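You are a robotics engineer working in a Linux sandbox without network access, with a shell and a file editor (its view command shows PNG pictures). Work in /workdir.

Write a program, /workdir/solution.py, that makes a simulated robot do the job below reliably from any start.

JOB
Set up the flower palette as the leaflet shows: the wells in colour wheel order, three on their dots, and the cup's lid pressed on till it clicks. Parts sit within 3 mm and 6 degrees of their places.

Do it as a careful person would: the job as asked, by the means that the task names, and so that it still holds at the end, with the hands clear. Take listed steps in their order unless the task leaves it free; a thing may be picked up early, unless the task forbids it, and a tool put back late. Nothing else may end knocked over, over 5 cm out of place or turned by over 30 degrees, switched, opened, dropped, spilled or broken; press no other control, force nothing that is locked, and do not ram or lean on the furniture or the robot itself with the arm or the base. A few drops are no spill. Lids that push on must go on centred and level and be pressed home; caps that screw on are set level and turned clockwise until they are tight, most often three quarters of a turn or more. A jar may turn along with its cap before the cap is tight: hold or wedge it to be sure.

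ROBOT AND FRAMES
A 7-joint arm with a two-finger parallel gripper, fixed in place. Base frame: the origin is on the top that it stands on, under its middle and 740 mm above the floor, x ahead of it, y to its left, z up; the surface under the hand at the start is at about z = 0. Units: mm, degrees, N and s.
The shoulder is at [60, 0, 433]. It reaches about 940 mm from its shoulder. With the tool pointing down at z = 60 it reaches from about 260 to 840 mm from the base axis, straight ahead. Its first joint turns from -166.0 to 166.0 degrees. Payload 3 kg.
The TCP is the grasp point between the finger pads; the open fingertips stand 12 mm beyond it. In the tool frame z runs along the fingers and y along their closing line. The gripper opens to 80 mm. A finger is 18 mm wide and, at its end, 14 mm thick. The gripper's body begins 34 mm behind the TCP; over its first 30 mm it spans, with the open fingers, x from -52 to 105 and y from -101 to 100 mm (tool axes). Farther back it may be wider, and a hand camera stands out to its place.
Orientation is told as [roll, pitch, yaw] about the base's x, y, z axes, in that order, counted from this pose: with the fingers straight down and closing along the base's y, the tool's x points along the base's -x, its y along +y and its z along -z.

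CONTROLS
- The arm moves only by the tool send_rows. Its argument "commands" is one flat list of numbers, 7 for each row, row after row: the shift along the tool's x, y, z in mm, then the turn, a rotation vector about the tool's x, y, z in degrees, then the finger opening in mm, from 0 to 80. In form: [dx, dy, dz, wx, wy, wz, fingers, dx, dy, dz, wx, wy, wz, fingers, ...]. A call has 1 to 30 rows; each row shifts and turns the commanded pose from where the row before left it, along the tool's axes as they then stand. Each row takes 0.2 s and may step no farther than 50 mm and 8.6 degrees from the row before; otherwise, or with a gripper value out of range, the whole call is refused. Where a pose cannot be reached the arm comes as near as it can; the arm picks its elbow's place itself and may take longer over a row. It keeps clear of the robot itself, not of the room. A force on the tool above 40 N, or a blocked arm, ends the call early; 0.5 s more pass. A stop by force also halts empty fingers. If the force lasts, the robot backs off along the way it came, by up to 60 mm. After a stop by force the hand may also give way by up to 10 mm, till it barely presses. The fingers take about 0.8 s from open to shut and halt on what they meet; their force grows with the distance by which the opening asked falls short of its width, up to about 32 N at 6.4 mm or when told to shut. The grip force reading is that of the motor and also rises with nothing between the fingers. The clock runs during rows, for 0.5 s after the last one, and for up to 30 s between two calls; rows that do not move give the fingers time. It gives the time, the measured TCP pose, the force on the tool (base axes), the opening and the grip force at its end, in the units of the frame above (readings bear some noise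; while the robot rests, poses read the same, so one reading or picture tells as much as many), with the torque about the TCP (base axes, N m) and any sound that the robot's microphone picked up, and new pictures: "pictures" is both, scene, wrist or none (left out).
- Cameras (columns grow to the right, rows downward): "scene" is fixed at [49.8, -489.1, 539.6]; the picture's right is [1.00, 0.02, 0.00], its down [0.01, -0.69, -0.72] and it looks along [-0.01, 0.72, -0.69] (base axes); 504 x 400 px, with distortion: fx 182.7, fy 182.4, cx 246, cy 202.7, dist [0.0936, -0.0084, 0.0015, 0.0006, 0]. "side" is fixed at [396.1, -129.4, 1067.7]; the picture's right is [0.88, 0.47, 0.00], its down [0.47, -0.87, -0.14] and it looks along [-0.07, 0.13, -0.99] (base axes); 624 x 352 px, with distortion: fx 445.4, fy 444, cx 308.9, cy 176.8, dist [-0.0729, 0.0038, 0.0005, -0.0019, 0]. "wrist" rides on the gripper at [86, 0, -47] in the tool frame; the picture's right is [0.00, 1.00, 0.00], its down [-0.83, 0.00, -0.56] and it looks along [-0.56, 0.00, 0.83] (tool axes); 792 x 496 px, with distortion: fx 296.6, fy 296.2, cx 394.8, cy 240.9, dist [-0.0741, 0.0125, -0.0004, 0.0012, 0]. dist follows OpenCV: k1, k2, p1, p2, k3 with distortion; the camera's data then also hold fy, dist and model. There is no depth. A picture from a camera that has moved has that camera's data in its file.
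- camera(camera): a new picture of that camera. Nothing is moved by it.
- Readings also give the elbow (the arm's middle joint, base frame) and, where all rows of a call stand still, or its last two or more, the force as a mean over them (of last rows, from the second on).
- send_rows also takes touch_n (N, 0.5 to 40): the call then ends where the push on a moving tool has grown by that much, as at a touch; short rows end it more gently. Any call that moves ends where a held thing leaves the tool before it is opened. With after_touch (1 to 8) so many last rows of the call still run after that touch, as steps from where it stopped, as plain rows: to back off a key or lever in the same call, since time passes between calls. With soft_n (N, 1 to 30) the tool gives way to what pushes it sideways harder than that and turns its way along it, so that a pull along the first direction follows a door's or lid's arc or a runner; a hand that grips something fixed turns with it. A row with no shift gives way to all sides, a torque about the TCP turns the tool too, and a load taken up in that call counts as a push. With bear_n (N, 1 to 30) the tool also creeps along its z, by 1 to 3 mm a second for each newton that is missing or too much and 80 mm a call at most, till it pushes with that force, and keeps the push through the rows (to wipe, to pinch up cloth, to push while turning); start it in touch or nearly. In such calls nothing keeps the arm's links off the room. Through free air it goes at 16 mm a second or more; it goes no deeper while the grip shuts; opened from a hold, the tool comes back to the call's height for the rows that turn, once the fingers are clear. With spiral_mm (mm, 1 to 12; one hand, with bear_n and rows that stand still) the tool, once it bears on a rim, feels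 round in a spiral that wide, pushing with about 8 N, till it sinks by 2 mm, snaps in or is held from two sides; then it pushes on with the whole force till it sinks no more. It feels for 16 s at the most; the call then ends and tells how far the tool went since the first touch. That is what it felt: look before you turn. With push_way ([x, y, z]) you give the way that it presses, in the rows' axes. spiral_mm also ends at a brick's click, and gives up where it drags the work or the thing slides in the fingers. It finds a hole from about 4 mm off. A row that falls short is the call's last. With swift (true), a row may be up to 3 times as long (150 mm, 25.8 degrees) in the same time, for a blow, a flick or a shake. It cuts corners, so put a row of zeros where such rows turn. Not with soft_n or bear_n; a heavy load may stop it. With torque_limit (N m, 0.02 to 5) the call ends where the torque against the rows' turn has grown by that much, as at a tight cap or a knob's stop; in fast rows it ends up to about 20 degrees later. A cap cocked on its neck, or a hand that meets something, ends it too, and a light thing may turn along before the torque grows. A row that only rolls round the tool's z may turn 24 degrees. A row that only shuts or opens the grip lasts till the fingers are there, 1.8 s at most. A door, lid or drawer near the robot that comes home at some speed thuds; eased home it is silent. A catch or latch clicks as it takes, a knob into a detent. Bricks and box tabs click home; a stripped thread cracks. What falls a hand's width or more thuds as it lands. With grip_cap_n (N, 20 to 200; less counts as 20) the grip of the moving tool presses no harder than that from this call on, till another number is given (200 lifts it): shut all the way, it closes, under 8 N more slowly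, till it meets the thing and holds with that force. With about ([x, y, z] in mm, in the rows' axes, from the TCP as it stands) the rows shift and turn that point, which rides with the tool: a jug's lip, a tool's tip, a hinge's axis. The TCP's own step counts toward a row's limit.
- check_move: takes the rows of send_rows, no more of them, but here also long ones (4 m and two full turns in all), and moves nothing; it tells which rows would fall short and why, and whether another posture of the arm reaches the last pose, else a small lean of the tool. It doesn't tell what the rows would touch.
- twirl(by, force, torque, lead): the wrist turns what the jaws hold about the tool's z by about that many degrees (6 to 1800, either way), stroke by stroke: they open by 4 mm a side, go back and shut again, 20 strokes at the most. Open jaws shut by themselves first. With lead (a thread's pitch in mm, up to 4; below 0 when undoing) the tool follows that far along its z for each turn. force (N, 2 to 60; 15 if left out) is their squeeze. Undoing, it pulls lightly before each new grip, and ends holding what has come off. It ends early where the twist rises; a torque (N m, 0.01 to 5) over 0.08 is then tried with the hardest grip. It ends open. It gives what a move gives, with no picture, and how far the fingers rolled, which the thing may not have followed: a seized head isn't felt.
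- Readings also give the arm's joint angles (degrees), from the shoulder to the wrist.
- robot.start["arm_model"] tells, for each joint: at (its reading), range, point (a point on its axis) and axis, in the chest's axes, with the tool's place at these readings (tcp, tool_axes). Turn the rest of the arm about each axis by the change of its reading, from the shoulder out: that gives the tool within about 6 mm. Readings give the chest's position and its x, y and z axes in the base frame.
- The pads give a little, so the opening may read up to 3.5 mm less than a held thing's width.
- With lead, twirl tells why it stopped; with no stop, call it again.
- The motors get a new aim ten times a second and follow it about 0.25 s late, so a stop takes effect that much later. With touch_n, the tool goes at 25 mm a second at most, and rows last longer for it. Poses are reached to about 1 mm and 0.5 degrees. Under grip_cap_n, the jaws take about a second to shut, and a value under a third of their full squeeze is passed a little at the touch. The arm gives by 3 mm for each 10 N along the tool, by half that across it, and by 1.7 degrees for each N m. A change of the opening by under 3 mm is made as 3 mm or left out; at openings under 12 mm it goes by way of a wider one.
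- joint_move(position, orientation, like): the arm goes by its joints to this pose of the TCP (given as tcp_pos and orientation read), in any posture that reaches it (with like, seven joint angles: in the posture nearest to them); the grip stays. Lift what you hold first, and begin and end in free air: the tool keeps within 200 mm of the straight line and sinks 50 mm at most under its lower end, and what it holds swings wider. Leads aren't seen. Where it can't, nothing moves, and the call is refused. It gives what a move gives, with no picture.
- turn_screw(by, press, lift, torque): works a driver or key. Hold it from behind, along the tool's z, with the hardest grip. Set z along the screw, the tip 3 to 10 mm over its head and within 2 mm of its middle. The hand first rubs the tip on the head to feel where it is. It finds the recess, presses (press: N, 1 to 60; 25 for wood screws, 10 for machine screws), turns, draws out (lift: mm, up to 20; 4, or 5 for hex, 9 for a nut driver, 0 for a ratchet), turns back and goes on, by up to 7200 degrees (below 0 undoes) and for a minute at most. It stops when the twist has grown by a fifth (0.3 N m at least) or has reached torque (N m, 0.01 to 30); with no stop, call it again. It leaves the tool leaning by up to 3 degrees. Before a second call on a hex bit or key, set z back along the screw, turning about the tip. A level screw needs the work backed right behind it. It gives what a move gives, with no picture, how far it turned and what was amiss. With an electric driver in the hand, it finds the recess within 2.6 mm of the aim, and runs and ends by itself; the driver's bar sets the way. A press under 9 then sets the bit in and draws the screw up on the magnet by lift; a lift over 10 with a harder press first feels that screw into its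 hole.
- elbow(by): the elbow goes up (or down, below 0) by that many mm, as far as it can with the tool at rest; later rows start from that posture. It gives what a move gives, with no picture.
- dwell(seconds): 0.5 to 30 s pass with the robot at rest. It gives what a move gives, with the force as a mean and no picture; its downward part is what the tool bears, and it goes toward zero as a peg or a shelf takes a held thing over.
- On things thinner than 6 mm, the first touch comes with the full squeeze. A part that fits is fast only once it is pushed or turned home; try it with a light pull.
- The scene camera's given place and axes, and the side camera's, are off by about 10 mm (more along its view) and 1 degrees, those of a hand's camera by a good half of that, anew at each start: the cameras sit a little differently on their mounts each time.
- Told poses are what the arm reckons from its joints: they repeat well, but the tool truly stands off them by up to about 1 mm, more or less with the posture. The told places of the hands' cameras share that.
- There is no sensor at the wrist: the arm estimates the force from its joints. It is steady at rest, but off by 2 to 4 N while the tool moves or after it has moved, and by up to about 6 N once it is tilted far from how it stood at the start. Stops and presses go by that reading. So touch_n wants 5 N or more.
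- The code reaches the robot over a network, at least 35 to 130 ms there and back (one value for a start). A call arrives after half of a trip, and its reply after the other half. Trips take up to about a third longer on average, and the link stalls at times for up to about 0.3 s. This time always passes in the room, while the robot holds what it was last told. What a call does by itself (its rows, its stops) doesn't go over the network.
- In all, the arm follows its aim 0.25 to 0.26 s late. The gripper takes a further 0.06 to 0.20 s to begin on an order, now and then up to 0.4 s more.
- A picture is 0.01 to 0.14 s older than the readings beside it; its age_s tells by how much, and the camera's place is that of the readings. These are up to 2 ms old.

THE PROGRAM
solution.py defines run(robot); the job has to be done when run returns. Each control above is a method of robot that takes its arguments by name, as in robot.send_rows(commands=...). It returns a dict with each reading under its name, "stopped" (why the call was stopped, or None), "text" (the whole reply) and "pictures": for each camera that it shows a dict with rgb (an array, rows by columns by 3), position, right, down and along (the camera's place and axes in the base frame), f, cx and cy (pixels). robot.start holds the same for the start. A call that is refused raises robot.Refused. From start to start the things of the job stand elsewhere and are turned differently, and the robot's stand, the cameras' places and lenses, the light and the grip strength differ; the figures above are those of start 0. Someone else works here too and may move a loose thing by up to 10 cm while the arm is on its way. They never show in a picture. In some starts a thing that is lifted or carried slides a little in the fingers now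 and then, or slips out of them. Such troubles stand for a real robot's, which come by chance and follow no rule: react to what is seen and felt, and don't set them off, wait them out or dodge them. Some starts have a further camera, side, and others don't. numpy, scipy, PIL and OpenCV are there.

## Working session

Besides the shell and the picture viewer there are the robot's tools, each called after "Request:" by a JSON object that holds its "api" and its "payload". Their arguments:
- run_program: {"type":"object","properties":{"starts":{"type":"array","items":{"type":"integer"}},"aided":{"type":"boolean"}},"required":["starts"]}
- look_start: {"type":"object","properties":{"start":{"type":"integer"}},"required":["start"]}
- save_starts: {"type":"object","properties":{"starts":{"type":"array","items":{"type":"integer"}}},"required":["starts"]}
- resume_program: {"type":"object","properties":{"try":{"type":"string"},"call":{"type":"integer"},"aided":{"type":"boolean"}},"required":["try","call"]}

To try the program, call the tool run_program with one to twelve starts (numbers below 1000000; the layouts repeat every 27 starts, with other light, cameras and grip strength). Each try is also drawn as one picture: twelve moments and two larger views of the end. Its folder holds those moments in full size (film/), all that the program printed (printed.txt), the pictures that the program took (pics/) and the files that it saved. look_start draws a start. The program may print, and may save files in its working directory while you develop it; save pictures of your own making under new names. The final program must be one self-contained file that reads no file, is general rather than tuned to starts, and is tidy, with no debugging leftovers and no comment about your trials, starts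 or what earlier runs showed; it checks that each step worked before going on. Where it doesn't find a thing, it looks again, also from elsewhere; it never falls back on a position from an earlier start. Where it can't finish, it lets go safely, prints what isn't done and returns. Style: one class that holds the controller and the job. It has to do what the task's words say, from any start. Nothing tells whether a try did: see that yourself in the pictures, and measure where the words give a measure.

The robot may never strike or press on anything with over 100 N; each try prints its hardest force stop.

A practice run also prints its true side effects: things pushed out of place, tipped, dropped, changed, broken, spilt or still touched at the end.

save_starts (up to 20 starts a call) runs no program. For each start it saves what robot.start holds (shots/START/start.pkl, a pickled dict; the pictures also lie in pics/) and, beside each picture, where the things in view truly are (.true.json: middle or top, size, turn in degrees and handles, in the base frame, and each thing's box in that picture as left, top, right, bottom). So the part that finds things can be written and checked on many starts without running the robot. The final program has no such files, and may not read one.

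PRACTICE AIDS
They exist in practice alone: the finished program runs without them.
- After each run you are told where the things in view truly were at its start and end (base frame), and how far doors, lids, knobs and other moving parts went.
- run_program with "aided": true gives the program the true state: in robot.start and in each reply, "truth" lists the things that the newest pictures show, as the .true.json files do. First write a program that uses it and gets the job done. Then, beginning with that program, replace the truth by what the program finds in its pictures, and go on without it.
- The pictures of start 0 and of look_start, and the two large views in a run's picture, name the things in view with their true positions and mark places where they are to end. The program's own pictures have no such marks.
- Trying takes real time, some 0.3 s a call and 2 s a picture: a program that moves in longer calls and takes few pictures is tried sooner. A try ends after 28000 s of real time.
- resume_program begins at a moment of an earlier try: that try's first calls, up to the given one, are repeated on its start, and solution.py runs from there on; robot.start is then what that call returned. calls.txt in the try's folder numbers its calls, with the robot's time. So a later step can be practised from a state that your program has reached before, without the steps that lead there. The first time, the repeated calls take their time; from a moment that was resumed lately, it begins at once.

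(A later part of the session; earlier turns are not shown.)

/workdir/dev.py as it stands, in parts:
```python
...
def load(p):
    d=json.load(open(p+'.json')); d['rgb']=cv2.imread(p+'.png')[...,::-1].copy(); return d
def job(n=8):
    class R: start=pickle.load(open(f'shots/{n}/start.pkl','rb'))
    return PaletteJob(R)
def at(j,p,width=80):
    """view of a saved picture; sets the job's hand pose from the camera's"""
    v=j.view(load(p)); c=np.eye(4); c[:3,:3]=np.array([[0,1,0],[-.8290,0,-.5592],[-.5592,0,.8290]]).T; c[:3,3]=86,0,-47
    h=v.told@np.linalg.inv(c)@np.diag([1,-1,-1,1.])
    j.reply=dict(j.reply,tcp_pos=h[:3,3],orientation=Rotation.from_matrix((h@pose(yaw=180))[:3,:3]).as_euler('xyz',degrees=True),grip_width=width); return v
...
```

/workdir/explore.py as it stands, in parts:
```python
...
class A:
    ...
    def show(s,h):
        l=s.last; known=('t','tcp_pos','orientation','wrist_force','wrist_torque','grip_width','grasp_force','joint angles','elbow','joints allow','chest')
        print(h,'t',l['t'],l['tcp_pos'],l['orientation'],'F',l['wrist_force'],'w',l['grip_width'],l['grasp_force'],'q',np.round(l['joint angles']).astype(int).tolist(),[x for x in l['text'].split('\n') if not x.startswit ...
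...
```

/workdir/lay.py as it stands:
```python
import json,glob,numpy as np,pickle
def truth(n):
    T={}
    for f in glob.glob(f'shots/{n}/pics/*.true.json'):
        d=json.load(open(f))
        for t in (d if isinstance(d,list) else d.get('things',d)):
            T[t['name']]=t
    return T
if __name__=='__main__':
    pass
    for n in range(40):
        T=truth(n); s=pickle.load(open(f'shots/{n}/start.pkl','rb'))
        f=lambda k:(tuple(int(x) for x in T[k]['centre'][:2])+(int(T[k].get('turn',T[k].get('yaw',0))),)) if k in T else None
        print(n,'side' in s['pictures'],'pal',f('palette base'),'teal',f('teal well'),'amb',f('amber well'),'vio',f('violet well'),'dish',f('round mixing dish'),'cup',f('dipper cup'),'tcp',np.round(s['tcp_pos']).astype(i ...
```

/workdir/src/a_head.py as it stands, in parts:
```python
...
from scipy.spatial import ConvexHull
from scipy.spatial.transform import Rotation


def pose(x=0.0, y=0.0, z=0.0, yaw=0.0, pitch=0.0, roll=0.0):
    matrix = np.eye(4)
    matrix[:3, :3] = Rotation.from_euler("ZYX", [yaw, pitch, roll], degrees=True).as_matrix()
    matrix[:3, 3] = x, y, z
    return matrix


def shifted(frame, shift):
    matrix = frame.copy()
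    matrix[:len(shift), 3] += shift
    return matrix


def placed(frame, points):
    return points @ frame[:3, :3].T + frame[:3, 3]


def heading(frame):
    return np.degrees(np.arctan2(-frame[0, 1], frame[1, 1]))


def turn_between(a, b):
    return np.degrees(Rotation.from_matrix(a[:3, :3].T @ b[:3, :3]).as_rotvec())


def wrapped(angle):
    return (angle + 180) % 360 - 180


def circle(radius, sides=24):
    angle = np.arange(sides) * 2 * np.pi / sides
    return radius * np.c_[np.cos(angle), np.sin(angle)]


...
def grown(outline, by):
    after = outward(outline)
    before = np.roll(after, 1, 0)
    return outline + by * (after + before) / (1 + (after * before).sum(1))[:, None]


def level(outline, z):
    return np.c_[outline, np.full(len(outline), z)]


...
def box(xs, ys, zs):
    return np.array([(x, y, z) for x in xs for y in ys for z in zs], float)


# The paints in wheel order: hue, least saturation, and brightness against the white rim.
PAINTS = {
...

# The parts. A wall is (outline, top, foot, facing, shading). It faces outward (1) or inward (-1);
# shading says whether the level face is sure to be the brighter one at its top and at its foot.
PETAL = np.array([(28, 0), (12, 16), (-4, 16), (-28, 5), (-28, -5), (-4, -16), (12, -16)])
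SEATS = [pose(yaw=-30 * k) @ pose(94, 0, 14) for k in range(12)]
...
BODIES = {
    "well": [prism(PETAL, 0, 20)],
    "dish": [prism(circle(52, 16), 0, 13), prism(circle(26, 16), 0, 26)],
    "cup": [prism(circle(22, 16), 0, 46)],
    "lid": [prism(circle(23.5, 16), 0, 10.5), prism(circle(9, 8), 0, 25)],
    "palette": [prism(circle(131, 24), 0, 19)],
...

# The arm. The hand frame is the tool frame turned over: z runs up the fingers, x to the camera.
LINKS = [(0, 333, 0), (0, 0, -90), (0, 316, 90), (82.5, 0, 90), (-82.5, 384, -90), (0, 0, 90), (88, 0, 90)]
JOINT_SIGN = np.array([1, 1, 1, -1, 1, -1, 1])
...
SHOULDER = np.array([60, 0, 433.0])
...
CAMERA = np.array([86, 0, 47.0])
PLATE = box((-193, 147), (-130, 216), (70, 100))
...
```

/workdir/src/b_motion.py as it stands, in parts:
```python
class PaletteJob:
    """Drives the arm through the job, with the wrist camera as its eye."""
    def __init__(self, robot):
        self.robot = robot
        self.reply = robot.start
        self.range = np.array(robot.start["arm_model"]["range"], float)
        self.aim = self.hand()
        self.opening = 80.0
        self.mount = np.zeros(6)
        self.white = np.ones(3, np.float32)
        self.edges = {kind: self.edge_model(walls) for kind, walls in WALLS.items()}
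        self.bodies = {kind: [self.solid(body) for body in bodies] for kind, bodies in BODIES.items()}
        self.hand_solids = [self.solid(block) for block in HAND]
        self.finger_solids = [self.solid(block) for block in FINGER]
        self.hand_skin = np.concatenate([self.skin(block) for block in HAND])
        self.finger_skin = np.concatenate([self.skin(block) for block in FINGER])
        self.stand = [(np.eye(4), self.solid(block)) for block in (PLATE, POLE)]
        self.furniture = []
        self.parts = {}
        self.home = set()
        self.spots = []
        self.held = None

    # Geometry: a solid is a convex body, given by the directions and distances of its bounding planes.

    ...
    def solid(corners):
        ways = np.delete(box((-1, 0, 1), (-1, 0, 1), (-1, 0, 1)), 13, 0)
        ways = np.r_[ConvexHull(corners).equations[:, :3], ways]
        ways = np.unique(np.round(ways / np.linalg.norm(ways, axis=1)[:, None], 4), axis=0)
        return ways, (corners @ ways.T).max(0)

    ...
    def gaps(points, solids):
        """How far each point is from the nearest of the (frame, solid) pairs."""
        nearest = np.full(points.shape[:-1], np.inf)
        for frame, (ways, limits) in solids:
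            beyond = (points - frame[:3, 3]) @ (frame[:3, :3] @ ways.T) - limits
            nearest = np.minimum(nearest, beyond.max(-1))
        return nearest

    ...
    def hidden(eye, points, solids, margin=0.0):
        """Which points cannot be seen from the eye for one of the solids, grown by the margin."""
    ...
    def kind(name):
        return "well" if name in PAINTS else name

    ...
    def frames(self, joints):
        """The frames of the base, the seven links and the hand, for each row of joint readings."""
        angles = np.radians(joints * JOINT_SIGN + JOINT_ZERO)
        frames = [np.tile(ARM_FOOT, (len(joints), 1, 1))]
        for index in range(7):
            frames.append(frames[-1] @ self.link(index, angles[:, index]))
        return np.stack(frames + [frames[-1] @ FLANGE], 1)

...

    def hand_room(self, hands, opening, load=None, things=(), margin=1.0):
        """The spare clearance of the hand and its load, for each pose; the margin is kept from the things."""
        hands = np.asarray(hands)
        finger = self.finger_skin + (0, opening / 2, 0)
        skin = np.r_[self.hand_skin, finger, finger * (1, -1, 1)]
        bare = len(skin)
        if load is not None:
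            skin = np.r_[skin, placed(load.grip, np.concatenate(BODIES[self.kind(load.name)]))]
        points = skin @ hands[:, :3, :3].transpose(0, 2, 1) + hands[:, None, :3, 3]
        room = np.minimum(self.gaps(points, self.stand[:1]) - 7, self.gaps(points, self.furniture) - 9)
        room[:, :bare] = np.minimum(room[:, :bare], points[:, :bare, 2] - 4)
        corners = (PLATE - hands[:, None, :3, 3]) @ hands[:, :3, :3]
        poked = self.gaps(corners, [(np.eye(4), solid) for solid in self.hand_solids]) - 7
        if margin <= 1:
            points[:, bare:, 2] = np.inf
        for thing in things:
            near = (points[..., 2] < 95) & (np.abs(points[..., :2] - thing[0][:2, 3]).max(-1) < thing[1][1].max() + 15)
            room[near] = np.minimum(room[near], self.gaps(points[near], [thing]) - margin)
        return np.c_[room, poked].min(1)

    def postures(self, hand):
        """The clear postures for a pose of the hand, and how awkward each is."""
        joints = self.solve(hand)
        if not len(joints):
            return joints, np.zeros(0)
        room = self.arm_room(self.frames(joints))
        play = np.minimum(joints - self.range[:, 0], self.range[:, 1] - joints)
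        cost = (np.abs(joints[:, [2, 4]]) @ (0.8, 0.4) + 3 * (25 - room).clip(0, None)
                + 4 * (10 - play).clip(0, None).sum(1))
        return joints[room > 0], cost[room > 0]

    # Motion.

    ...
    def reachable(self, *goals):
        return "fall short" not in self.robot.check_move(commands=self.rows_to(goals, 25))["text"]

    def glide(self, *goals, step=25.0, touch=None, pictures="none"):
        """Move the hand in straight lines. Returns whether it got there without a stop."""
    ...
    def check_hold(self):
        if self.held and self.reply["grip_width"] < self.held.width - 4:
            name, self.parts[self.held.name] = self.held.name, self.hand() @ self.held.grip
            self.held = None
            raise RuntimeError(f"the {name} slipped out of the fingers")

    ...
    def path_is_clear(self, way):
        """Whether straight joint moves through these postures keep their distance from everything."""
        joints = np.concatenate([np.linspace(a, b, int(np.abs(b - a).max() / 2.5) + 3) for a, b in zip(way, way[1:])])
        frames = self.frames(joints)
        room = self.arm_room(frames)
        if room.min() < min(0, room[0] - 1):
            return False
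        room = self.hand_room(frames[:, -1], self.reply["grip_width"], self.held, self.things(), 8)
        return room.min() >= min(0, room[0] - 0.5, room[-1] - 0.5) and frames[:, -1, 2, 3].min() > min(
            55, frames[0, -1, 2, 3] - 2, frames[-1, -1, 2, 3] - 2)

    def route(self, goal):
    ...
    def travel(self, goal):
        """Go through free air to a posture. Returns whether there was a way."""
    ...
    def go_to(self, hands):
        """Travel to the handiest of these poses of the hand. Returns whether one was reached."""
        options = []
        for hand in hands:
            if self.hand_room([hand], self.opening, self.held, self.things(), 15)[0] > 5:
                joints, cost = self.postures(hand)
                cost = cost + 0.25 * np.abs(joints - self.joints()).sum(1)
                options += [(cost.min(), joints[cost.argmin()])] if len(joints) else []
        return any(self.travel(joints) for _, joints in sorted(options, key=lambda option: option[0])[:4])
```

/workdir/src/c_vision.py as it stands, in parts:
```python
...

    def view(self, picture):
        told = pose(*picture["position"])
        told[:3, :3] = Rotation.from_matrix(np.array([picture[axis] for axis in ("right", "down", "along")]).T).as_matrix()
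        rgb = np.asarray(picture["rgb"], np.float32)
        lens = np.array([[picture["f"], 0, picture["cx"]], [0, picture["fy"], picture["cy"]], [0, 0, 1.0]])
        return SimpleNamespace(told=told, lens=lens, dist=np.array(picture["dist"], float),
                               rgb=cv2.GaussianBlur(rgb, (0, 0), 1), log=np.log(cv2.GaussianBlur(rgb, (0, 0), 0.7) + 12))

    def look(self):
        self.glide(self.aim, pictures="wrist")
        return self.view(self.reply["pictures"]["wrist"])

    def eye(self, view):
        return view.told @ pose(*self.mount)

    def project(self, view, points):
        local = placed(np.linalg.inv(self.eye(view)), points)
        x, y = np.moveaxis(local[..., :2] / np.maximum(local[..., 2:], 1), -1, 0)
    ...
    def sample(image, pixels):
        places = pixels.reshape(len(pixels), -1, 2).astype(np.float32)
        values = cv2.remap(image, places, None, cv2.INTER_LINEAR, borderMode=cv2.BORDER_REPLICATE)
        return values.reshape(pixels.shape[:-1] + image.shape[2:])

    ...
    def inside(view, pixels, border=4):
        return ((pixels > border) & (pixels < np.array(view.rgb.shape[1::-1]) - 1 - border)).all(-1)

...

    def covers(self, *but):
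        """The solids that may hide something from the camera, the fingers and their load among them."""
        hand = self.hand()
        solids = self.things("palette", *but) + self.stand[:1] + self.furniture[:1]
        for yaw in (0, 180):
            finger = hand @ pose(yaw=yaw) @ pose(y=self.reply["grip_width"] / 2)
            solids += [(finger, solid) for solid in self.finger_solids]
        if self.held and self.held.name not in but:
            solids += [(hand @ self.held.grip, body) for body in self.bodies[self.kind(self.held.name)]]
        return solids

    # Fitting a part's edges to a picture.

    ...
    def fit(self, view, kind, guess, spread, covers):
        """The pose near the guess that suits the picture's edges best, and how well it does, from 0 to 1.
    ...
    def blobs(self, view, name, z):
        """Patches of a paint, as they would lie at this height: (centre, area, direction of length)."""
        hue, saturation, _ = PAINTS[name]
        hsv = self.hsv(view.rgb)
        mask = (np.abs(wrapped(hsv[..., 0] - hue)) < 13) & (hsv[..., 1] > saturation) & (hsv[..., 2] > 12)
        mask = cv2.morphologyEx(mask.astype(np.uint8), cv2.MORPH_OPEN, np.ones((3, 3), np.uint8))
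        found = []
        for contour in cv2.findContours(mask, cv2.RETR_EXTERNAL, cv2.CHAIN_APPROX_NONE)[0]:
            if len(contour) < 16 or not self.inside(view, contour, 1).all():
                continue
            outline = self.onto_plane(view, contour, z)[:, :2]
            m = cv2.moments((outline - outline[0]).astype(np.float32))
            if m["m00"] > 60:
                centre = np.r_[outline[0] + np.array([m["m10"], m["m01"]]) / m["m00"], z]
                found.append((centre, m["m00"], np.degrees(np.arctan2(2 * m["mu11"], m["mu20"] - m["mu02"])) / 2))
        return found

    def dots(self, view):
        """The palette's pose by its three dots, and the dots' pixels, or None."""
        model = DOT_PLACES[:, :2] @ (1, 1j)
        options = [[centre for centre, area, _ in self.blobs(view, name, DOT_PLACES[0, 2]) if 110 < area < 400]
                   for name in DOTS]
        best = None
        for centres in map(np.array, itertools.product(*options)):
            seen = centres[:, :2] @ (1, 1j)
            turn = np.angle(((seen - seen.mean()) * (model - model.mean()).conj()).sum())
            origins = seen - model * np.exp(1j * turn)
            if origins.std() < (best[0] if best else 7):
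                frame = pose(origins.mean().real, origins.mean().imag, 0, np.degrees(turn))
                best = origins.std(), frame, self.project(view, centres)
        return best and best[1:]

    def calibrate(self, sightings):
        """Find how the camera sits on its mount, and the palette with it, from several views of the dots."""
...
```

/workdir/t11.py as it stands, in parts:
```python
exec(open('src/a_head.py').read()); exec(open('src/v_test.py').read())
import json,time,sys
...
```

View /workdir/pics/m1.png

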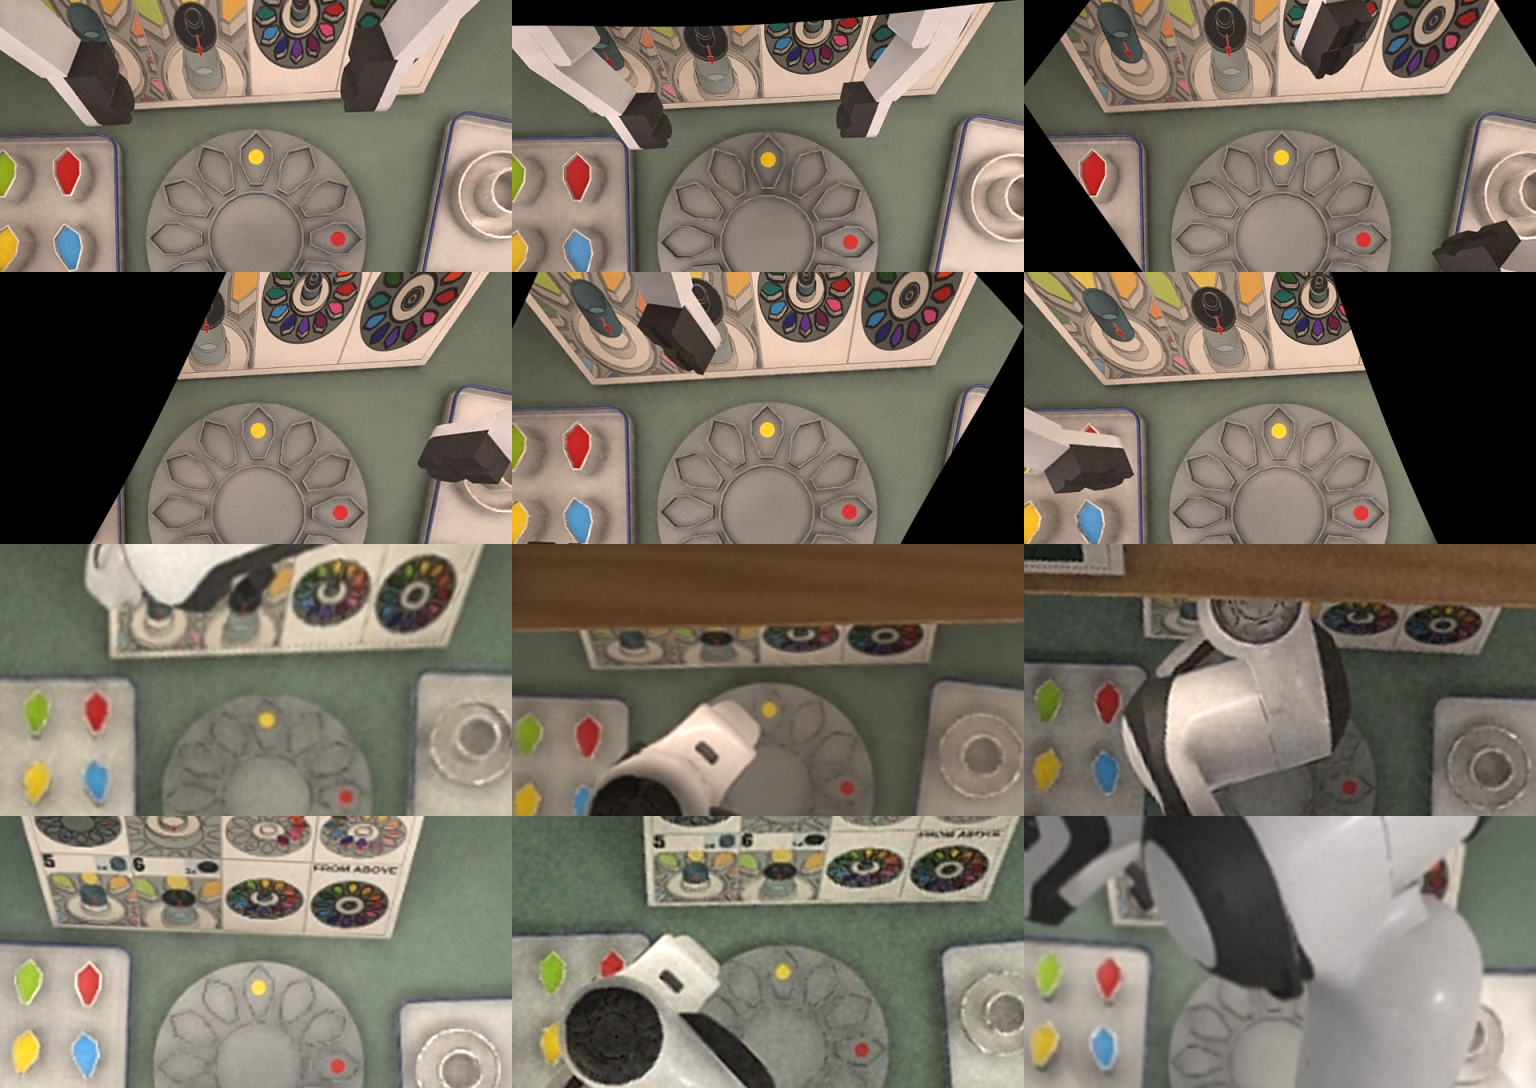

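```bash
cd /workdir; python3 - <<'E'
s=open('src/a_head.py').read()
a=s.index('# The paints in wheel'); b=s.index('# The parts. A wall')
s=s[:a]+'''# The paints in wheel order: hue, and brightness against the well's white rim.
PAINTS = {
    "yellow": (48, 1.2), "amber": (34, 1.15), "orange": (16, 1.2), "red": (0, 1.05), "rose": (337, 1.17),
    "plum": (327, 0.65), "violet": (263, 0.9), "ultramarine": (237, 0.7), "sky blue": (208, 1.1),
    "teal": (178, 0.65), "green": (122, 0.55), "lime": (75, 0.9)}

'''+s[b:]
s=s.replace('from scipy.spatial.transform import Rotation\n','from scipy.spatial.transform import Rotation\nfrom scipy.stats import siegelslopes\n')
open('src/a_head.py','w').write(s)
s=open('src/c_vision.py').read()
s=s.replace('''        hue, saturation, _ = PAINTS[name]
        hsv = self.hsv(view.rgb)
        mask = (np.abs(wrapped(hsv[..., 0] - hue)) < 13) & (hsv[..., 1] > saturation) & (hsv[..., 2] > 12)
''','''        hsv = self.hsv(view.rgb)
        mask = (np.abs(wrapped(hsv[..., 0] - PAINTS[name][0])) < 13) & (hsv[..., 1] > 0.37) & (hsv[..., 2] > 12)
''')
a=s.index('    def dots(self')
s=s[:a]+'''    def rings(self, view, radius, z):
        """The likeliest centres of a level ring of this radius and height."""
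        corner = self.eye(view)[:2, 3] - 360
        grid = box(range(720), range(720), (z,)).reshape(720, 720, 3) + (*corner, 0)
        pixels = self.project(view, grid)
        flat = self.sample(view.log, pixels).mean(2)
        dx, dy = (np.gradient(flat, axis=axis) * self.inside(view, pixels) for axis in (0, 1))
        slopes = (dx + 1j * dy) ** 2 / (dx ** 2 + dy ** 2 + 0.02 ** 2)
        x, y = np.ogrid[-60:61, -60:61]
        ring = np.exp(-((np.hypot(x, y) - radius) / 1.5) ** 2 + 2j * np.arctan2(y, x))
        votes = sum(cv2.filter2D(part(slopes).astype(np.float32), -1, part(ring)) for part in (np.real, np.imag))
        peaks = np.argwhere(votes == cv2.dilate(votes, np.ones((21, 21))))
        return [grid[i, k] for i, k in peaks[np.argsort(-votes[tuple(peaks.T)])[:8]]]

    def colours(self, view, frame, outline, z):
        return self.sample(view.rgb, self.project(view, placed(frame, level(outline, z))))

    def looks_right(self, view, name, frame):
        """Whether what stands at this pose has the part's colour."""
        if name in PAINTS:
            hue, saturation, value = self.hsv(np.median(self.colours(view, frame, circle(6), 16.5), 0))
            corners = grown(PETAL, -0.8)
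            rim = np.linspace(corners, np.roll(corners, 1, 0), 5).reshape(-1, 2)
            value /= np.percentile(self.colours(view, frame, rim, 20)[:, 1], 80)
            hues, values = np.array(list(PAINTS.values())).T
            misses = np.hypot(wrapped(hue - hues) / 4, np.log(max(value, 0.01) / values) / 0.25)
            return saturation > 0.35 and list(PAINTS)[misses.argmin()] == name
        if name == "palette":
            return True
        radius, z = {"dish": (38, 3), "cup": (14, 46), "lid": (17, 10)}[name]
        hue, saturation, value = self.hsv(np.median(self.colours(view, frame, circle(radius), z), 0))
        value /= np.percentile(self.colours(view, frame, circle(radius + 25), 0)[:, 1], 75) + 1
        bluish = saturation > 0.25 and abs(hue - 195) < 30
        self.dbg = hue, saturation, value
        return {"dish": saturation < 0.25 and value > 0.5, "cup": bluish, "lid": value < 0.5 and not bluish}[name]

    def match(self, view, name, guess, spread):
        """The part's pose near the guess and the quality of the fit, which is 0 if it is not that part."""
        spread = np.array(spread, float)
        spread[3] *= name == "palette" or name in PAINTS
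        frame, quality = self.fit(view, self.kind(name), guess, spread, self.covers(name))
        return frame, quality if quality > 0.45 and self.looks_right(view, name, frame) else 0.0

    def spot(self, view, name):
        """Where the picture shows the part, wherever that may be, or None."""
        if name == "palette":
            found = self.dots(view)
            guesses = [found[0]] if found else [
                pose(*centre[:2], 0, heading(self.parts[name])) for centre in self.rings(view, 55, 19)]
        elif name in PAINTS:
            guesses = [pose(*centre[:2], foot, direction + turn) @ pose(-1.5) for foot in (3, 16)
                       for centre, area, direction in self.blobs(view, name, foot + 17) if 400 < area < 1700
                       for turn in (0, 180)]
        else:
            radius, z = {"dish": (50.5, 13), "cup": (20, 46), "lid": (23.5, 10)}[name]
            guesses = [pose(*centre[:2], foot) for foot in (3, 16) for centre in self.rings(view, radius, foot + z)]
        best, frame = 0.5, None
        for guess in guesses:
            top = placed(guess, np.array([[0, 0, 20.0]]))
            if not self.hidden(self.eye(view)[:3, 3], top, self.covers(name))[0]:
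                found, quality = self.match(view, name, guess, (3, 3, 2, 6, 0, 0))
                if quality > best:
                    best, frame = quality, found
        return frame

'''+s[a:]
s+='''
    def bare(self, views, points):
        """Which of these points show as bare table in any of the palette's views."""
        def tint(view, places):
            logs = np.log(self.sample(view.rgb, self.project(view, places)) / self.white + 2)
            return logs - logs.mean(-1, keepdims=True)

        around = placed(self.parts["palette"], level(circle(146, 72), 0))
        table = np.median(np.concatenate([tint(view, around) for view in views]), 0)
        return np.any([self.inside(view, self.project(view, points))
                       & (np.linalg.norm(tint(view, points) - table, axis=-1) < np.linalg.norm(table) / 2)
                       for view in views], 0)

    def leaflet_foot(self, views):
        """The line where the bare table ends behind the palette, as a frame whose x points away."""
        along, across = np.arange(136, 240), np.arange(-100, 101, 8)
        points = placed(self.parts["palette"], box(along, across, (0,)).reshape(len(along), -1, 3))
        ends = along[np.cumsum(self.bare(views, points) - 0.5, 0).argmax(0)]
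        slope, distance = siegelslopes(ends, across)
        return self.parts["palette"] @ pose(distance, yaw=-np.degrees(np.arctan(slope)))
'''
open('src/c_vision.py','w').write(s)
E
cat > t19.py <<'E'
exec(open('dev.py').read())
from lay import truth
j=job(8); m=np.load('m8.npy'); j.mount=m[:6]; T=truth(8); j.parts['palette']=pose(*m[6:])
F=sorted(f[:-4] for f in glob.glob('runs/011_start8/pics/*_wrist.png'))[1:]
v=at(j,F[0]); c=np.median(j.colours(v,pose(*m[6:]),circle(35),14),0); j.white=c/c.mean()
L=j.leaflet_foot([at(j,f) for f in F[:2]+F[3:5]]); print(np.round((np.linalg.inv(pose(*m[6:]))@L)[:3,3]),heading(L),T.get('palette leaflet'))
j.furniture=[(L,j.solid(np.r_[box((0,193),(-320,320),(0,)),box((96,),(-320,320),(265,))]))]
N={'dish':'round mixing dish','cup':'dipper cup','lid':'dipper lid','palette':'palette base',**{n:n+' well' for n in PAINTS}}
for f in F:
    v=at(j,f); out=[]; t=time.time()
    for n in N:
        G=j.spot(v,n); c=np.array(T[N[n]]['centre']); d=np.linalg.norm(c-j.eye(v)[:3,3]); vis=j.inside(v,j.project(v,c),25) and not j.hidden(j.eye(v)[:3,3],c[None],j.covers(),3)[0]
        if G is None:
            if vis: out.append(f'({n} {d:.0f})')
        else:
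            e=np.linalg.norm(G[:2,3]-c[:2]); a=wrapped(heading(G)-T[N[n]]['yaw']-90)*(n in PAINTS); z=G[2,3]-T[N[n]]['foot_top_z'][0]
            if n in('dish','cup','lid'): j.looks_right(v,n,G); out.append(f'{n} {d:.0f} '+'%.0f/%.2f/%.2f'%j.dbg)
            if e>4 or abs(a)>4 or abs(z)>4: out.append(f'!{n} d{d:.0f} e{e:.0f} a{a:.0f} z{z:.0f}')
    print(f[-9:-6],round(time.time()-t,1),' '.join(out))
E
python3 t19.py
```

```text
[169.   0.   0.] 1.022166164793634 None
002 2.6 dish 397 20/0.08/0.98 !dish d397 e5 a-0 z0 !yellow d400 e4 a0 z-1 !amber d413 e5 a0 z-2 (rose 457) !plum d470 e5 a0 z0 !teal d360 e4 a0 z-2 !lime d415 e9 a2 z8
004 2.7 dish 377 23/0.07/0.98 !dish d377 e4 a-0 z-1 !yellow d387 e6 a1 z-0 !amber d417 e5 a0 z-3 !orange d363 e5 a2 z-0 !red d335 e4 a1 z0
011 2.5 dish 396 25/0.09/0.94 !dish d396 e4 a-0 z1 !red d374 e9 a3 z7 !plum d478 e4 a1 z-0 !teal d336 e5 a0 z-2 !lime d423 e5 a0 z-2
014 2.4 dish 412 23/0.09/0.96 !dish d412 e4 a-0 z1 (amber 432) !red d338 e5 a1 z-2
023 2.2 !amber d444 e5 a1 z-0
031 2.4 !yellow d410 e6 a2 z-3 !rose d470 e6 a-0 z-1 !lime d420 e4 a0 z-1
034 2.6 !yellow d408 e4 a1 z-1 !orange d378 e4 a2 z-1 !rose d467 e6 a1 z-2
037 2.7 
039 2.6 dish 378 22/0.10/0.90 !dish d378 e5 a-0 z-0
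042 3.6 (green 365)
044 3.7 
047 3.7 (orange 191) (ultramarine 201)
049 3.5 (rose 151)
052 3.7 !palette d350 e4 a0 z-0
054 3.5 (orange 174) (ultramarine 209)
061 3.4 dish 148 21/0.06/0.86 cup 157 198/0.36/0.30 lid 194 227/0.06/0.29
063 3.4 dish 149 20/0.08/0.97 lid 219 215/0.08/0.29 (teal 182)
066 3.5 dish 149 24/0.07/1.01 (cup 221) lid 208 224/0.06/0.27
069 3.2 dish 148 20/0.07/1.06
071 3.2 dish 230 23/0.09/0.85 cup 157 198/0.35/0.36 lid 211 212/0.05/0.29 (amber 182) (teal 227)
074 3.3 dish 221 22/0.07/1.02 cup 169 197/0.32/0.15 lid 196 222/0.07/0.28 (violet 204)
076 3.4 dish 193 24/0.11/0.96 cup 158 197/0.33/0.36 lid 198 213/0.04/0.28
078 3.4 dish 172 25/0.11/0.85 cup 158 195/0.33/0.31 lid 163 228/0.04/0.29
082 3.3 dish 226 25/0.08/1.03 cup 158 193/0.33/0.35 lid 180 224/0.05/0.28 (teal 266)
084 3.0 dish 194 19/0.06/0.97 cup 128 198/0.33/0.35 lid 148 213/0.06/0.26
086 3.2 dish 207 20/0.06/1.01 cup 172 196/0.40/0.26 lid 159 224/0.06/0.29
089 3.2 cup 150 195/0.35/0.29 lid 149 234/0.03/0.28 (violet 215)
091 3.5 dish 180 22/0.09/0.92 cup 187 194/0.38/0.26 lid 149 225/0.07/0.31
094 3.3 dish 220 25/0.08/0.93 cup 171 195/0.37/0.28 lid 149 218/0.07/0.30
```

```bash
cd /workdir; python3 - <<'E'
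s=open('src/a_head.py').read()
s=s.replace('''def turn_between(''','''def upright(frame):
    return pose(*frame[:3, 3], heading(frame))


def turn_between(''')
s=s.replace('''def wrapped(''','''def differ(a, b, shift, turn):
    return np.linalg.norm(a[:3, 3] - b[:3, 3]) > shift or np.linalg.norm(turn_between(a, b)) > turn


def wrapped(''')
s=s.replace('''
# The arm. The hand''','''# The leaflet's steps: each part, what it goes on, and its pose there.
STEPS = {"dish": ("palette", pose(z=14)), **{name: ("palette", seat) for name, seat in zip(PAINTS, SEATS)},
         "cup": ("dish", pose(z=3)), "lid": ("cup", pose(z=39))}
# How each kind is taken: the fingertips' height above its foot, its width, the opening to let it go,
# and how far the hand rises to be clear of it.
HOLDS = {"well": (6.5, 32, 37, 25), "dish": (14.5, 52, 68, 25), "cup": (28, 44, 60, 33), "lid": (12, 18, 36, 25)}
# The leaflet, and the space above and behind it that the arm keeps out of, from the leaflet's foot.
LEAFLET = np.r_[box((0, 193), (-320, 320), (0,)), box((96,), (-320, 320), (265,))]
KEEP_OUT = [box((195, 600), (-1500, 1500), (0, 1500)), box((15, 600), (-1500, 1500), (560, 1500))]

# The arm. The hand''')
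open('src/a_head.py','w').write(s)

s=open('src/b_motion.py').read()
a=s.index('    def hand_room('); b=s.index('    def postures(')
s=s[:a]+'''    def hand_points(self, hands, opening, load):
        finger = self.finger_skin + (0, opening / 2, 0)
        skin = np.r_[self.hand_skin, finger, finger * (1, -1, 1)]
        if load:
            skin = np.r_[skin, placed(load.grip, np.concatenate(BODIES[self.kind(load.name)]))]
        return skin @ hands[:, :3, :3].transpose(0, 2, 1) + hands[:, None, :3, 3]

    def hand_room(self, hands, opening, load=None):
        """The spare clearance of the hand and its load to the stand and the furniture, for each pose."""
        hands = np.asarray(hands)
        points = self.hand_points(hands, opening, load)
        corners = (PLATE - hands[:, None, :3, 3]) @ hands[:, :3, :3]
        poked = self.gaps(corners, [(np.eye(4), solid) for solid in self.hand_solids])
        return np.c_[self.gaps(points, self.stand[:1]), self.gaps(points, self.furniture) - 2, poked].min(1) - 7

    def low_room(self, hands, opening, things, load=None):
        """The clearance of the hand and its load to the table and these things, for each pose."""
        points = self.hand_points(np.asarray(hands), opening, load)
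        room = points[..., 2].copy()
        low = room < 95
        for frame, body in things:
            near = low & (np.abs(points[..., :2] - frame[:2, 3]).max(-1) < body[1].max() + 20)
            room[near] = np.minimum(room[near], self.gaps(points[near], [(frame, body)]))
        return room.min(1)

'''+s[b:]
s=s.replace('''        room = self.hand_room(frames[:, -1], self.reply["grip_width"], self.held, self.things(), 8)
        return room.min() >= min(0, room[0] - 0.5, room[-1] - 0.5) and frames[:, -1, 2, 3].min() > min(
            55, frames[0, -1, 2, 3] - 2, frames[-1, -1, 2, 3] - 2)
''','''        hands, opening = frames[:, -1], self.reply["grip_width"]
        if self.held and (hands @ self.held.grip)[:, 2, 2].min() < np.cos(np.radians(25)):
            return False
        rooms = (self.hand_room(hands, opening, self.held) - 3, hands[:, 2, 3] - 65,
                 self.low_room(hands, opening, self.things(), self.held) - 10)
        return all(room.min() >= min(0, room[0] - 1, room[-1] - 1) for room in rooms)
''')
s=s.replace('''            if self.hand_room([hand], self.opening, self.held, self.things(), 15)[0] > 5:
''','''            if self.hand_room([hand], self.opening)[0] > 10:
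''')
s=s.replace('''        cost = (np.abs(joints[:, [2, 4]]) @ (0.8, 0.4) + 3 * (25 - room).clip(0, None)
                + 4 * (10 - play).clip(0, None).sum(1))
''','''        cost = (np.abs(joints[:, [2, 4]]) @ (0.8, 0.4) + 3 * (25 - room).clip(0, None)
                + 4 * (10 - play).clip(0, None).sum(1))
        for failed in self.failed:
            cost += 150 * np.exp(-np.abs(joints - failed).max(1) / 25)
''')
s=s.replace('''        self.spots = []
''','''        self.spots = []
        self.failed = []
        self.way_back = []
''')
open('src/b_motion.py','w').write(s)

s=open('src/c_vision.py').read()
a=s.index('    def view(self'); b=s.index('    def eye(')
s=s[:a]+'''    def view(self, picture):
        """A wrist picture, with the camera's told pose and the fingers that stand in its way."""
        told = pose(*picture["position"])
        axes = np.array([picture[axis] for axis in ("right", "down", "along")])
        told[:3, :3] = Rotation.from_matrix(axes.T).as_matrix()
        lens = np.array([[picture["f"], 0, picture["cx"]], [0, picture["fy"], picture["cy"]], [0, 0, 1.0]])
        fingers = [(self.hand() @ pose(yaw=yaw) @ pose(y=self.reply["grip_width"] / 2), solid)
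                   for yaw in (0, 180) for solid in self.finger_solids]
        rgb = np.asarray(picture["rgb"], np.float32)
        return SimpleNamespace(told=told, lens=lens, dist=np.array(picture["dist"], float), fingers=fingers,
                               rgb=cv2.GaussianBlur(rgb, (0, 0), 1), log=np.log(cv2.GaussianBlur(rgb, (0, 0), 0.7) + 12))

    def look(self):
        self.glide(self.aim, pictures="wrist")
        return self.view(self.reply["pictures"]["wrist"])

'''+s[b:]
a=s.index('    def covers(self'); b=s.index('    # Fitting a part')
s=s[:a]+'''    def covers(self, view, name):
        """The solids that may hide this part from the camera."""
        solids = self.things("palette", name) + self.stand[:1] + self.furniture[:1] + view.fingers
        if self.held and self.held.name != name:
            solids += [(self.hand() @ self.held.grip, body) for body in self.bodies[self.kind(self.held.name)]]
        return solids

'''+s[b:]
s=s.replace('self.covers(name)','self.covers(view, name)').replace('        self.dbg = hue, saturation, value\n','').replace('bluish = saturation > 0.25','bluish = saturation > 0.2')
open('src/c_vision.py','w').write(s)
E
cat > src/d_job.py <<'E'

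    # Looking about.

    def look_at(self, place, distance, yaws=range(0, 360, 40)):
        """A picture of this place from that far off, or None if the camera can't get there."""
        hands = []
        for yaw, lean in itertools.product(yaws, (10, 27)):
            hand = pose(yaw=yaw, pitch=-lean)
            eye = place + distance * hand[:3, :3] @ (0.45, 0, 0.89)
            if not self.hidden(eye, place[None], self.stand + self.furniture, 5)[0]:
                hands.append(shifted(hand, eye - hand[:3, :3] @ CAMERA))
        return self.look() if self.go_to(hands) else None

    def furnish(self, foot):
        self.furniture = [(foot, self.solid(block)) for block in [LEAFLET] + KEEP_OUT]

    def find_palette(self):
        """Sweep round with the arm drawn in until the three dots show."""
        x, y = (self.hand()[:3, 3] - SHOULDER)[:2]
        for bearing in (np.degrees(np.arctan2(y, x)), 0, 40, -40, 20, -20, 80, -80, 120, -120):
            if self.go_to([pose(*SHOULDER[:2], yaw=bearing) @ pose(260, 0, 300, 180, -15)]):
                view = self.look()
                found = self.dots(view)
                if found:
                    self.parts["palette"] = found[0]
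                    return view, found[1]
        raise RuntimeError("the palette was not found")

    def survey(self):
        """Find the palette, the camera's seat on its mount and the leaflet. Returns the views taken."""
        sightings = [self.find_palette()]
        palette = self.parts["palette"]
        self.furnish(palette @ pose(145))
        for turn, distance in ((180, 280), (110, 250), (250, 250), (180, 200), (140, 300), (220, 300), (180, 330)):
            yaws = heading(palette) + turn + np.array([-15, 0, 15])
            view = self.look_at(palette[:3, 3] + (0, 0, 14), distance, yaws) if len(sightings) < 5 else None
            found = view and self.dots(view)
            if found:
                sightings.append((view, found[1]))
        self.calibrate(sightings)
        views = [view for view, _ in sightings]
        floor = np.concatenate([self.colours(view, self.parts["palette"], circle(35), 14) for view in views])
        self.white = np.median(floor / floor.mean(1, keepdims=True), 0)
        self.furnish(self.leaflet_foot(views))
        return views

    def scan(self, view, names):
        """Note those of the parts that are not yet known and show in this picture."""
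        for name in names:
            frame = None if name in self.parts else self.spot(view, name)
            if frame is not None:
                self.parts[name] = frame

    def search(self, names, last_seen=None):
        """Look at one place after another till these parts are known, round where they were last seen first."""
        grid = box((0, -220, -440), (300, -300, 100, -100, 500, -500), (20,))
        places = placed(self.parts["palette"], grid[np.argsort(np.hypot(3 * grid[:, 0], np.abs(grid[:, 1]) - 300))])
        if last_seen is not None:
            places = np.r_[level(last_seen[:2, 3] + np.r_[[(0, 0)], circle(90, 4)], 20), places]
        for index, place in enumerate(places):
            if all(name in self.parts for name in names):
                break
            view = self.look_at(place, 260, np.arange(0, 360, 60) + 25 * index)
            if view:
                self.scan(view, names)

    def measure(self, view, name):
        """Renew a part's pose from a picture, and that of all that sits on the palette with the palette's."""
        old = self.parts[name]
        new, quality = self.match(view, name, upright(old), (3, 3, 2, 3, 0, 0))
        if not quality:
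            new = self.spot(view, name)
        if new is not None:
            for moved in {name} | (self.home if name == "palette" else set()):
                self.parts[moved] = new @ np.linalg.inv(old) @ self.parts[moved]
        return new is not None

    def measure_grip(self, view):
        """Renew the held part's pose in the hand."""
        for spread in ((2, 1.5, 1.5, 1.5, 1.5, 0.5), (5, 3, 4, 10, 8, 3)):
            frame, quality = self.match(view, self.held.name, self.hand() @ self.held.grip, spread)
            if quality:
                self.held.grip = np.linalg.inv(self.hand()) @ frame
                return

    # Planning. A load is a part as it sits in the hand; a way leads the hand to it and back.

    def loads(self, name, askew=False):
        """The grips for a part. Those askew take a well across its slanting sides, only to move it."""
        height, width, release, _ = HOLDS[self.kind(name)]
        if name not in PAINTS:
            turns, leans = (0,), (0, 20)
        elif askew:
            turns, leans = [turn + flip for turn in (0, 25, -25, 45, -45, 70, -70, 90) for flip in (0, 180)], (0, 30, -25)
        else:
            turns, leans = (0, 180), (0, 12, -10, 24, -16, 35)
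        for turn, lean in itertools.product(turns, leans):
            sine, cosine = np.sin(np.radians(lean)), np.cos(np.radians(lean))
            hand = pose(yaw=turn) @ pose(-7 * sine, 0, height + 12 * cosine + 9 * abs(sine), pitch=-lean)
            load = SimpleNamespace(name=name, width=width, opening=width + 16, release=release, cost=1.5 * abs(lean))
            if name in PAINTS and turn % 180:
                load.width = np.ptp(PETAL @ hand[:2, 1])
                load.opening = load.release = load.width + 14
                load.cost += 60
            elif name in PAINTS:
                hand = shifted(hand, (8.5,))
                if name in self.parts and not differ(self.parts[name], self.target(name), 10, 15):
                    load.opening = release + 2
            load.grip = np.linalg.inv(hand)
            yield load

    def target(self, name):
        support, seat = STEPS[name]
        return upright(self.parts[support]) @ seat

    def turned(self, name, frame):
        """The poses that are as good as this one for the part."""
        return [frame] if name in PAINTS else [frame @ pose(yaw=yaw) for yaw in range(0, 360, 30)]

    def way_to(self, load, frame, opening, spare=0.0):
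        """How the hand gets to a part at this pose, with the postures it may begin from, or None."""
        hand = frame @ np.linalg.inv(load.grip)
        above = shifted(hand, (0, 0, HOLDS[self.kind(load.name)][3]))
        room = self.hand_room(np.linspace(hand, above, 3), opening, load).min()
        things = self.things(load.name)
        if room < spare or self.low_room(np.linspace(hand, above, 3), opening, things).min() < 0.3:
            return None
        ways, limits = self.stand[0][1]
        away = ways[(ways[:, :2] @ hand[:2, 3] - limits - 1000 * np.abs(ways[:, 2])).argmax(), :2]
        for back, up in ((0, 28), (25, 28), (50, 28), (0, 60), (80, 28), (50, 5), (90, 5)):
            hover = shifted(above, (*back * away, up))
            path = np.linspace(above, hover, 5)[1:]
            eye, top = placed(hover, CAMERA), frame[None, :3, 3] + (0, 0, 20)
            if (self.hand_room(path, opening, load).min() > spare and self.low_room(path, opening, things, load).min() > 3
                    and not self.hidden(eye, top, self.stand[:1], 4)[0]):
                break
        else:
            return None
        (low, low_cost), (high, high_cost) = self.postures(hand), self.postures(hover)
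        change = np.abs(high[:, None] - low).max(2)
        cost = np.where(change < 30, low_cost + change, np.inf).min(1, initial=np.inf) + 0.5 * high_cost
        cost += 6 * max(12 - room, 0) + 0.2 * back
        best = np.argsort(cost)[:min(np.isfinite(cost).sum(), 80)]
        if not len(best):
            return None
        return SimpleNamespace(frame=frame, hand=hand, above=above, hover=hover, joints=high[best], cost=cost[best])

    def ways_to(self, load, frames, opening, spare=0.0):
        return [way for way in (self.way_to(load, frame, opening, spare) for frame in frames) if way]

    def plan(self, name, sources, targets, askew=False):
        """The best grip and way to take a part from one of the sources to one of the targets, or None."""
        best = None
        for load in self.loads(name, askew):
            if best and load.cost + 40 > best.cost:
                continue
            takes = self.ways_to(load, sources, load.opening, 1.0)
            puts = self.ways_to(load, targets, load.release, 1.5) if takes else []
            for take, put in itertools.product(takes, puts):
                onward = (put.cost + 0.25 * np.abs(take.joints[:, None] - put.joints).sum(2)).min(1)
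                cost = load.cost + take.cost + onward + 0.25 * np.abs(take.joints - self.joints()).sum(1)
                if not best or cost.min() < best.cost:
                    best = SimpleNamespace(cost=cost.min(), load=load, take=take, onward=onward, targets=targets)
        return best

    def spare_places(self, name):
        """Poses for a part where others stood before, with room for the fingers all round."""
        others = self.things(name)
        free = [spot for spot in self.spots if self.gaps(spot[:3, 3] + (0, 0, 5), others) > 42]
        return [spot @ pose(yaw=yaw) for spot in free[:3] for yaw in range(0, 360, 45)]

    def plan_step(self, name):
        """Plan to put a part in its place, or else first where it can be taken better."""
        sources, targets = self.turned(name, upright(self.parts[name])), self.turned(name, self.target(name))
        direct = self.plan(name, sources, targets)
        if direct:
            return direct
        loads = [load for load in self.loads(name) if self.ways_to(load, targets, load.release, 1.5)][:3]
        places = [place for place in self.spare_places(name)
                  if any(self.way_to(load, place, load.opening, 15) for load in loads)]
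        indirect = self.plan(name, sources, places[:6], askew=True)
        if not indirect:
            raise RuntimeError("the hand has no way to take it to its place")
        return indirect

    # Handling.

    def arrive(self, ways, onward=0.0):
        """Travel to the start of the handiest way that the arm can follow to its end, and return that way."""
        for _ in range(4):
            options = []
            for way in ways:
                cost = way.cost + onward + 0.25 * np.abs(way.joints - self.joints()).sum(1)
                cost += sum(300 * (np.abs(way.joints - failed).max(1) < 20) for failed in self.failed)
                options.append((cost.min(), way.joints[cost.argmin()], way))
            if not options:
                break
            _, joints, way = min(options, key=lambda option: option[0])
            if self.travel(joints) and self.reachable(way.above, way.hand):
                return way
            self.failed.append(joints)
        raise RuntimeError("the arm can't get there")

    def go_back(self):
        way, self.way_back = self.way_back, []
        if way:
            self.glide(*way, step=12)

    def lose(self, name):
        """Drop what is known of a part that is not where it was, and search for it."""
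        self.go_back()
        last_seen = self.parts[name]
        if name == "palette":
            view = self.look_at(last_seen[:3, 3], 300)
            return view and self.measure(view, name)
        del self.parts[name]
        self.home.discard(name)
        self.search([name], last_seen)

    def take(self, plan):
        """Pick a part up as planned."""
        load, way, name = plan.load, plan.take, plan.load.name
        self.parts[name] = way.frame
        self.fingers(load.opening)
        self.arrive([way], plan.onward)
        for near in (False, True):
            if not self.measure(self.look(), name):
                self.lose(name)
                raise RuntimeError("it was not where it had been")
            if name not in PAINTS:
                self.parts[name] = pose(*self.parts[name][:3, 3], heading(way.frame))
            frame = upright(self.parts[name])
            fresh = None if differ(frame, way.frame, 15, 12) else self.way_to(load, frame, load.opening)
            if not fresh:
                raise RuntimeError("it stands differently than it seemed")
            way = fresh
            if not near:
                self.way_back = [way.hover]
                self.glide(way.above, step=12)
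        self.way_back = [way.above, way.hover]
        self.glide(way.above, step=12)
        if not self.glide(way.hand, step=4, touch=7):
            if self.hand()[2, 3] > way.hand[2, 3] + 5:
                self.failed.append(self.joints())
                raise RuntimeError("the fingers met something above it")
            self.glide(shifted(self.aim, (0, 0, 1.5)))
        self.fingers(0)
        if not 0.55 * load.width < self.reply["grip_width"] < load.width + 6:
            self.fingers(load.opening)
            raise RuntimeError("the fingers missed it")
        load.width, self.held = self.reply["grip_width"], load
        self.measure_grip(self.look())
        self.spots.append(way.frame)
        self.go_back()

    def put(self, targets):
        """Set the held part down at one of these poses; if that is its place, by sight of what it goes on."""
        load, name = self.held, self.held.name
        support, final = STEPS[name][0], not differ(upright(targets[0]), self.target(name), 1, 180)
        way = self.arrive(self.ways_to(load, targets, load.release))
        for near in (False, True):
            view = self.look()
            self.measure_grip(view)
            frame = way.frame
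            if final:
                if not self.measure(view, support) and not near:
                    self.lose(support)
                    raise RuntimeError(f"the {support} was not where it had been")
                frame = self.target(name) if name in PAINTS else pose(*self.target(name)[:3, 3], heading(frame))
            fresh = self.way_to(load, frame, load.release)
            if not fresh or differ(fresh.hand, way.hand, 15, 12):
                raise RuntimeError("the way to its place has changed")
            way = fresh
            if not near:
                self.way_back = [way.hover]
                self.glide(way.above, step=12)
        self.way_back = [way.above, way.hover]
        self.insert(way.hand, final)
        if final and name == "lid":
            self.press()
        self.release()
        self.go_back()
        return final

    def insert(self, goal, final):
        """Lower the held part till it bears, feeling round for its seat if it stops short."""
        self.glide(shifted(goal, (0, 0, self.aim[2, 3] - goal[2, 3])))
        self.glide(shifted(goal, (0, 0, 11)), step=4, touch=7)
        if not self.reply["stopped"]:
            goal = shifted(goal, 0.6 * (self.aim - self.hand())[:2, 3])
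            self.glide(shifted(goal, (0, 0, -3.5)), step=2, touch=6)
        short = self.hand()[2, 3] - goal[2, 3]
        if final and short > 3 and self.held.name != "lid":
            self.reply = self.robot.send_rows(commands=[0, 0, 0, 0, 0, 0, self.opening] * 3, bear_n=6, spiral_mm=3)
            self.aim = self.hand()
            self.check_hold()
        if self.hand()[2, 3] - goal[2, 3] > 8:
            raise RuntimeError("something is in the way at its place")

    def press(self):
        """Press the lid home."""
        self.glide(shifted(self.aim, (0, 0, -18)), step=1.2, touch=29)

    def release(self):
        load, self.held = self.held, None
        self.parts[load.name] = self.hand() @ load.grip
        self.fingers(load.release)

    def is_home(self, view, name):
        """Whether the picture shows the part sitting in its place."""
        self.measure(view, "palette")
        if not self.measure(view, name):
            return False
        miss = np.linalg.inv(self.target(name)) @ self.parts[name]
        return np.hypot(*miss[:2, 3]) < 2.5 and abs(miss[2, 3]) < 2.5 and (name not in PAINTS or abs(heading(miss)) < 4.5)

    def install(self, name):
        """Bring a part to its place, starting afresh whenever a step doesn't work."""
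        self.failed = []
        for _ in range(10):
            try:
                if name not in self.parts:
                    self.search([name])
                if name not in self.parts or STEPS[name][0] not in self.home | {"palette"}:
                    return
                if self.held:
                    final = self.put(self.turned(name, self.target(name)))
                else:
                    plan = self.plan_step(name)
                    self.take(plan)
                    final = self.put(plan.targets)
                if self.is_home(self.look(), name) and final:
                    self.home.add(name)
                    return
            except RuntimeError as trouble:
                print(f"{name}: {trouble}")
                self.go_back()

    # Making room: the hand can't reach seats that lie close to the robot's stand.

    def best_shift(self, views):
        """The least shift of the palette over bare table that brings all its seats within reach."""
        palette, names = self.parts["palette"], list(PAINTS)
        shifts = [np.zeros(2)] + [shift for size in (10, 18, 26, 34, 41) for shift in circle(size, 16)]
        for spare in (6, 3):
            for shift in shifts:
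                moved = shifted(palette, shift)
                rim = placed(moved, level(circle(133, 48), 0))
                rim = rim[np.linalg.norm(rim - palette[:3, 3], axis=1) > 141]
                if len(rim) and (self.bare(views, rim).mean() < 0.9 or self.gaps(rim, self.furniture).min() < 4):
                    continue
                for name in list(names):
                    seat = moved @ STEPS[name][1]
                    if not any(self.way_to(load, seat, load.release, spare) for load in self.loads(name)):
                        names.insert(0, names.pop(names.index(name)))
                        break
                else:
                    return shift
        return np.zeros(2)

    def make_room(self, views):
        """Slide the palette a little away from the stand if need be, with the fingertips in its ring."""
        goal = self.parts["palette"][:2, 3] + self.best_shift(views)
        for _ in range(2):
            centre = self.parts["palette"][:2, 3]
            distance = np.linalg.norm(goal - centre)
            if distance < 4:
                return
            end = goal + 39 * (goal - centre) / distance
            self.fingers(0)
            hands = [pose(*centre, 90, yaw) for yaw in range(0, 360, 30)
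                     if self.hand_room([pose(*place, 27, yaw) for place in (centre, end)], 0).min() > 8]
            if not self.go_to(hands) or not self.measure(self.look(), "palette"):
                return
            self.glide(shifted(self.aim, (0, 0, -55)), step=12)
            self.glide(shifted(self.aim, (0, 0, -12)), step=2, touch=6)
            self.glide(shifted(self.aim, (0, 0, 1.5)))
            self.glide(shifted(self.aim, end - centre), step=5, touch=25)
            back = shifted(self.aim, -10 * (goal - centre) / distance)
            self.glide(back, shifted(back, (0, 0, 65)), step=12)
            self.measure(self.look(), "palette")

    def work(self):
        views = self.survey()
        for view in reversed(views):
            self.scan(view, STEPS)
        self.search(STEPS)
        self.make_room(views)
        for name in STEPS:
            self.install(name)
        print("not done:", [name for name in STEPS if name not in self.home])


def run(robot):
    PaletteJob(robot).work()
E
rm -f src/c_tmp.py src/v_test.py
cat > mk.sh <<'E'
#!/bin/sh
cat src/a_head.py src/b_motion.py src/c_vision.py src/d_job.py > solution.py
if [ -n "$1" ]; then cat src/x_$1.py >> solution.py; fi
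python3 -c "import solution" && wc -l solution.py
E
./mk.sh
```

```text
1104 solution.py
```

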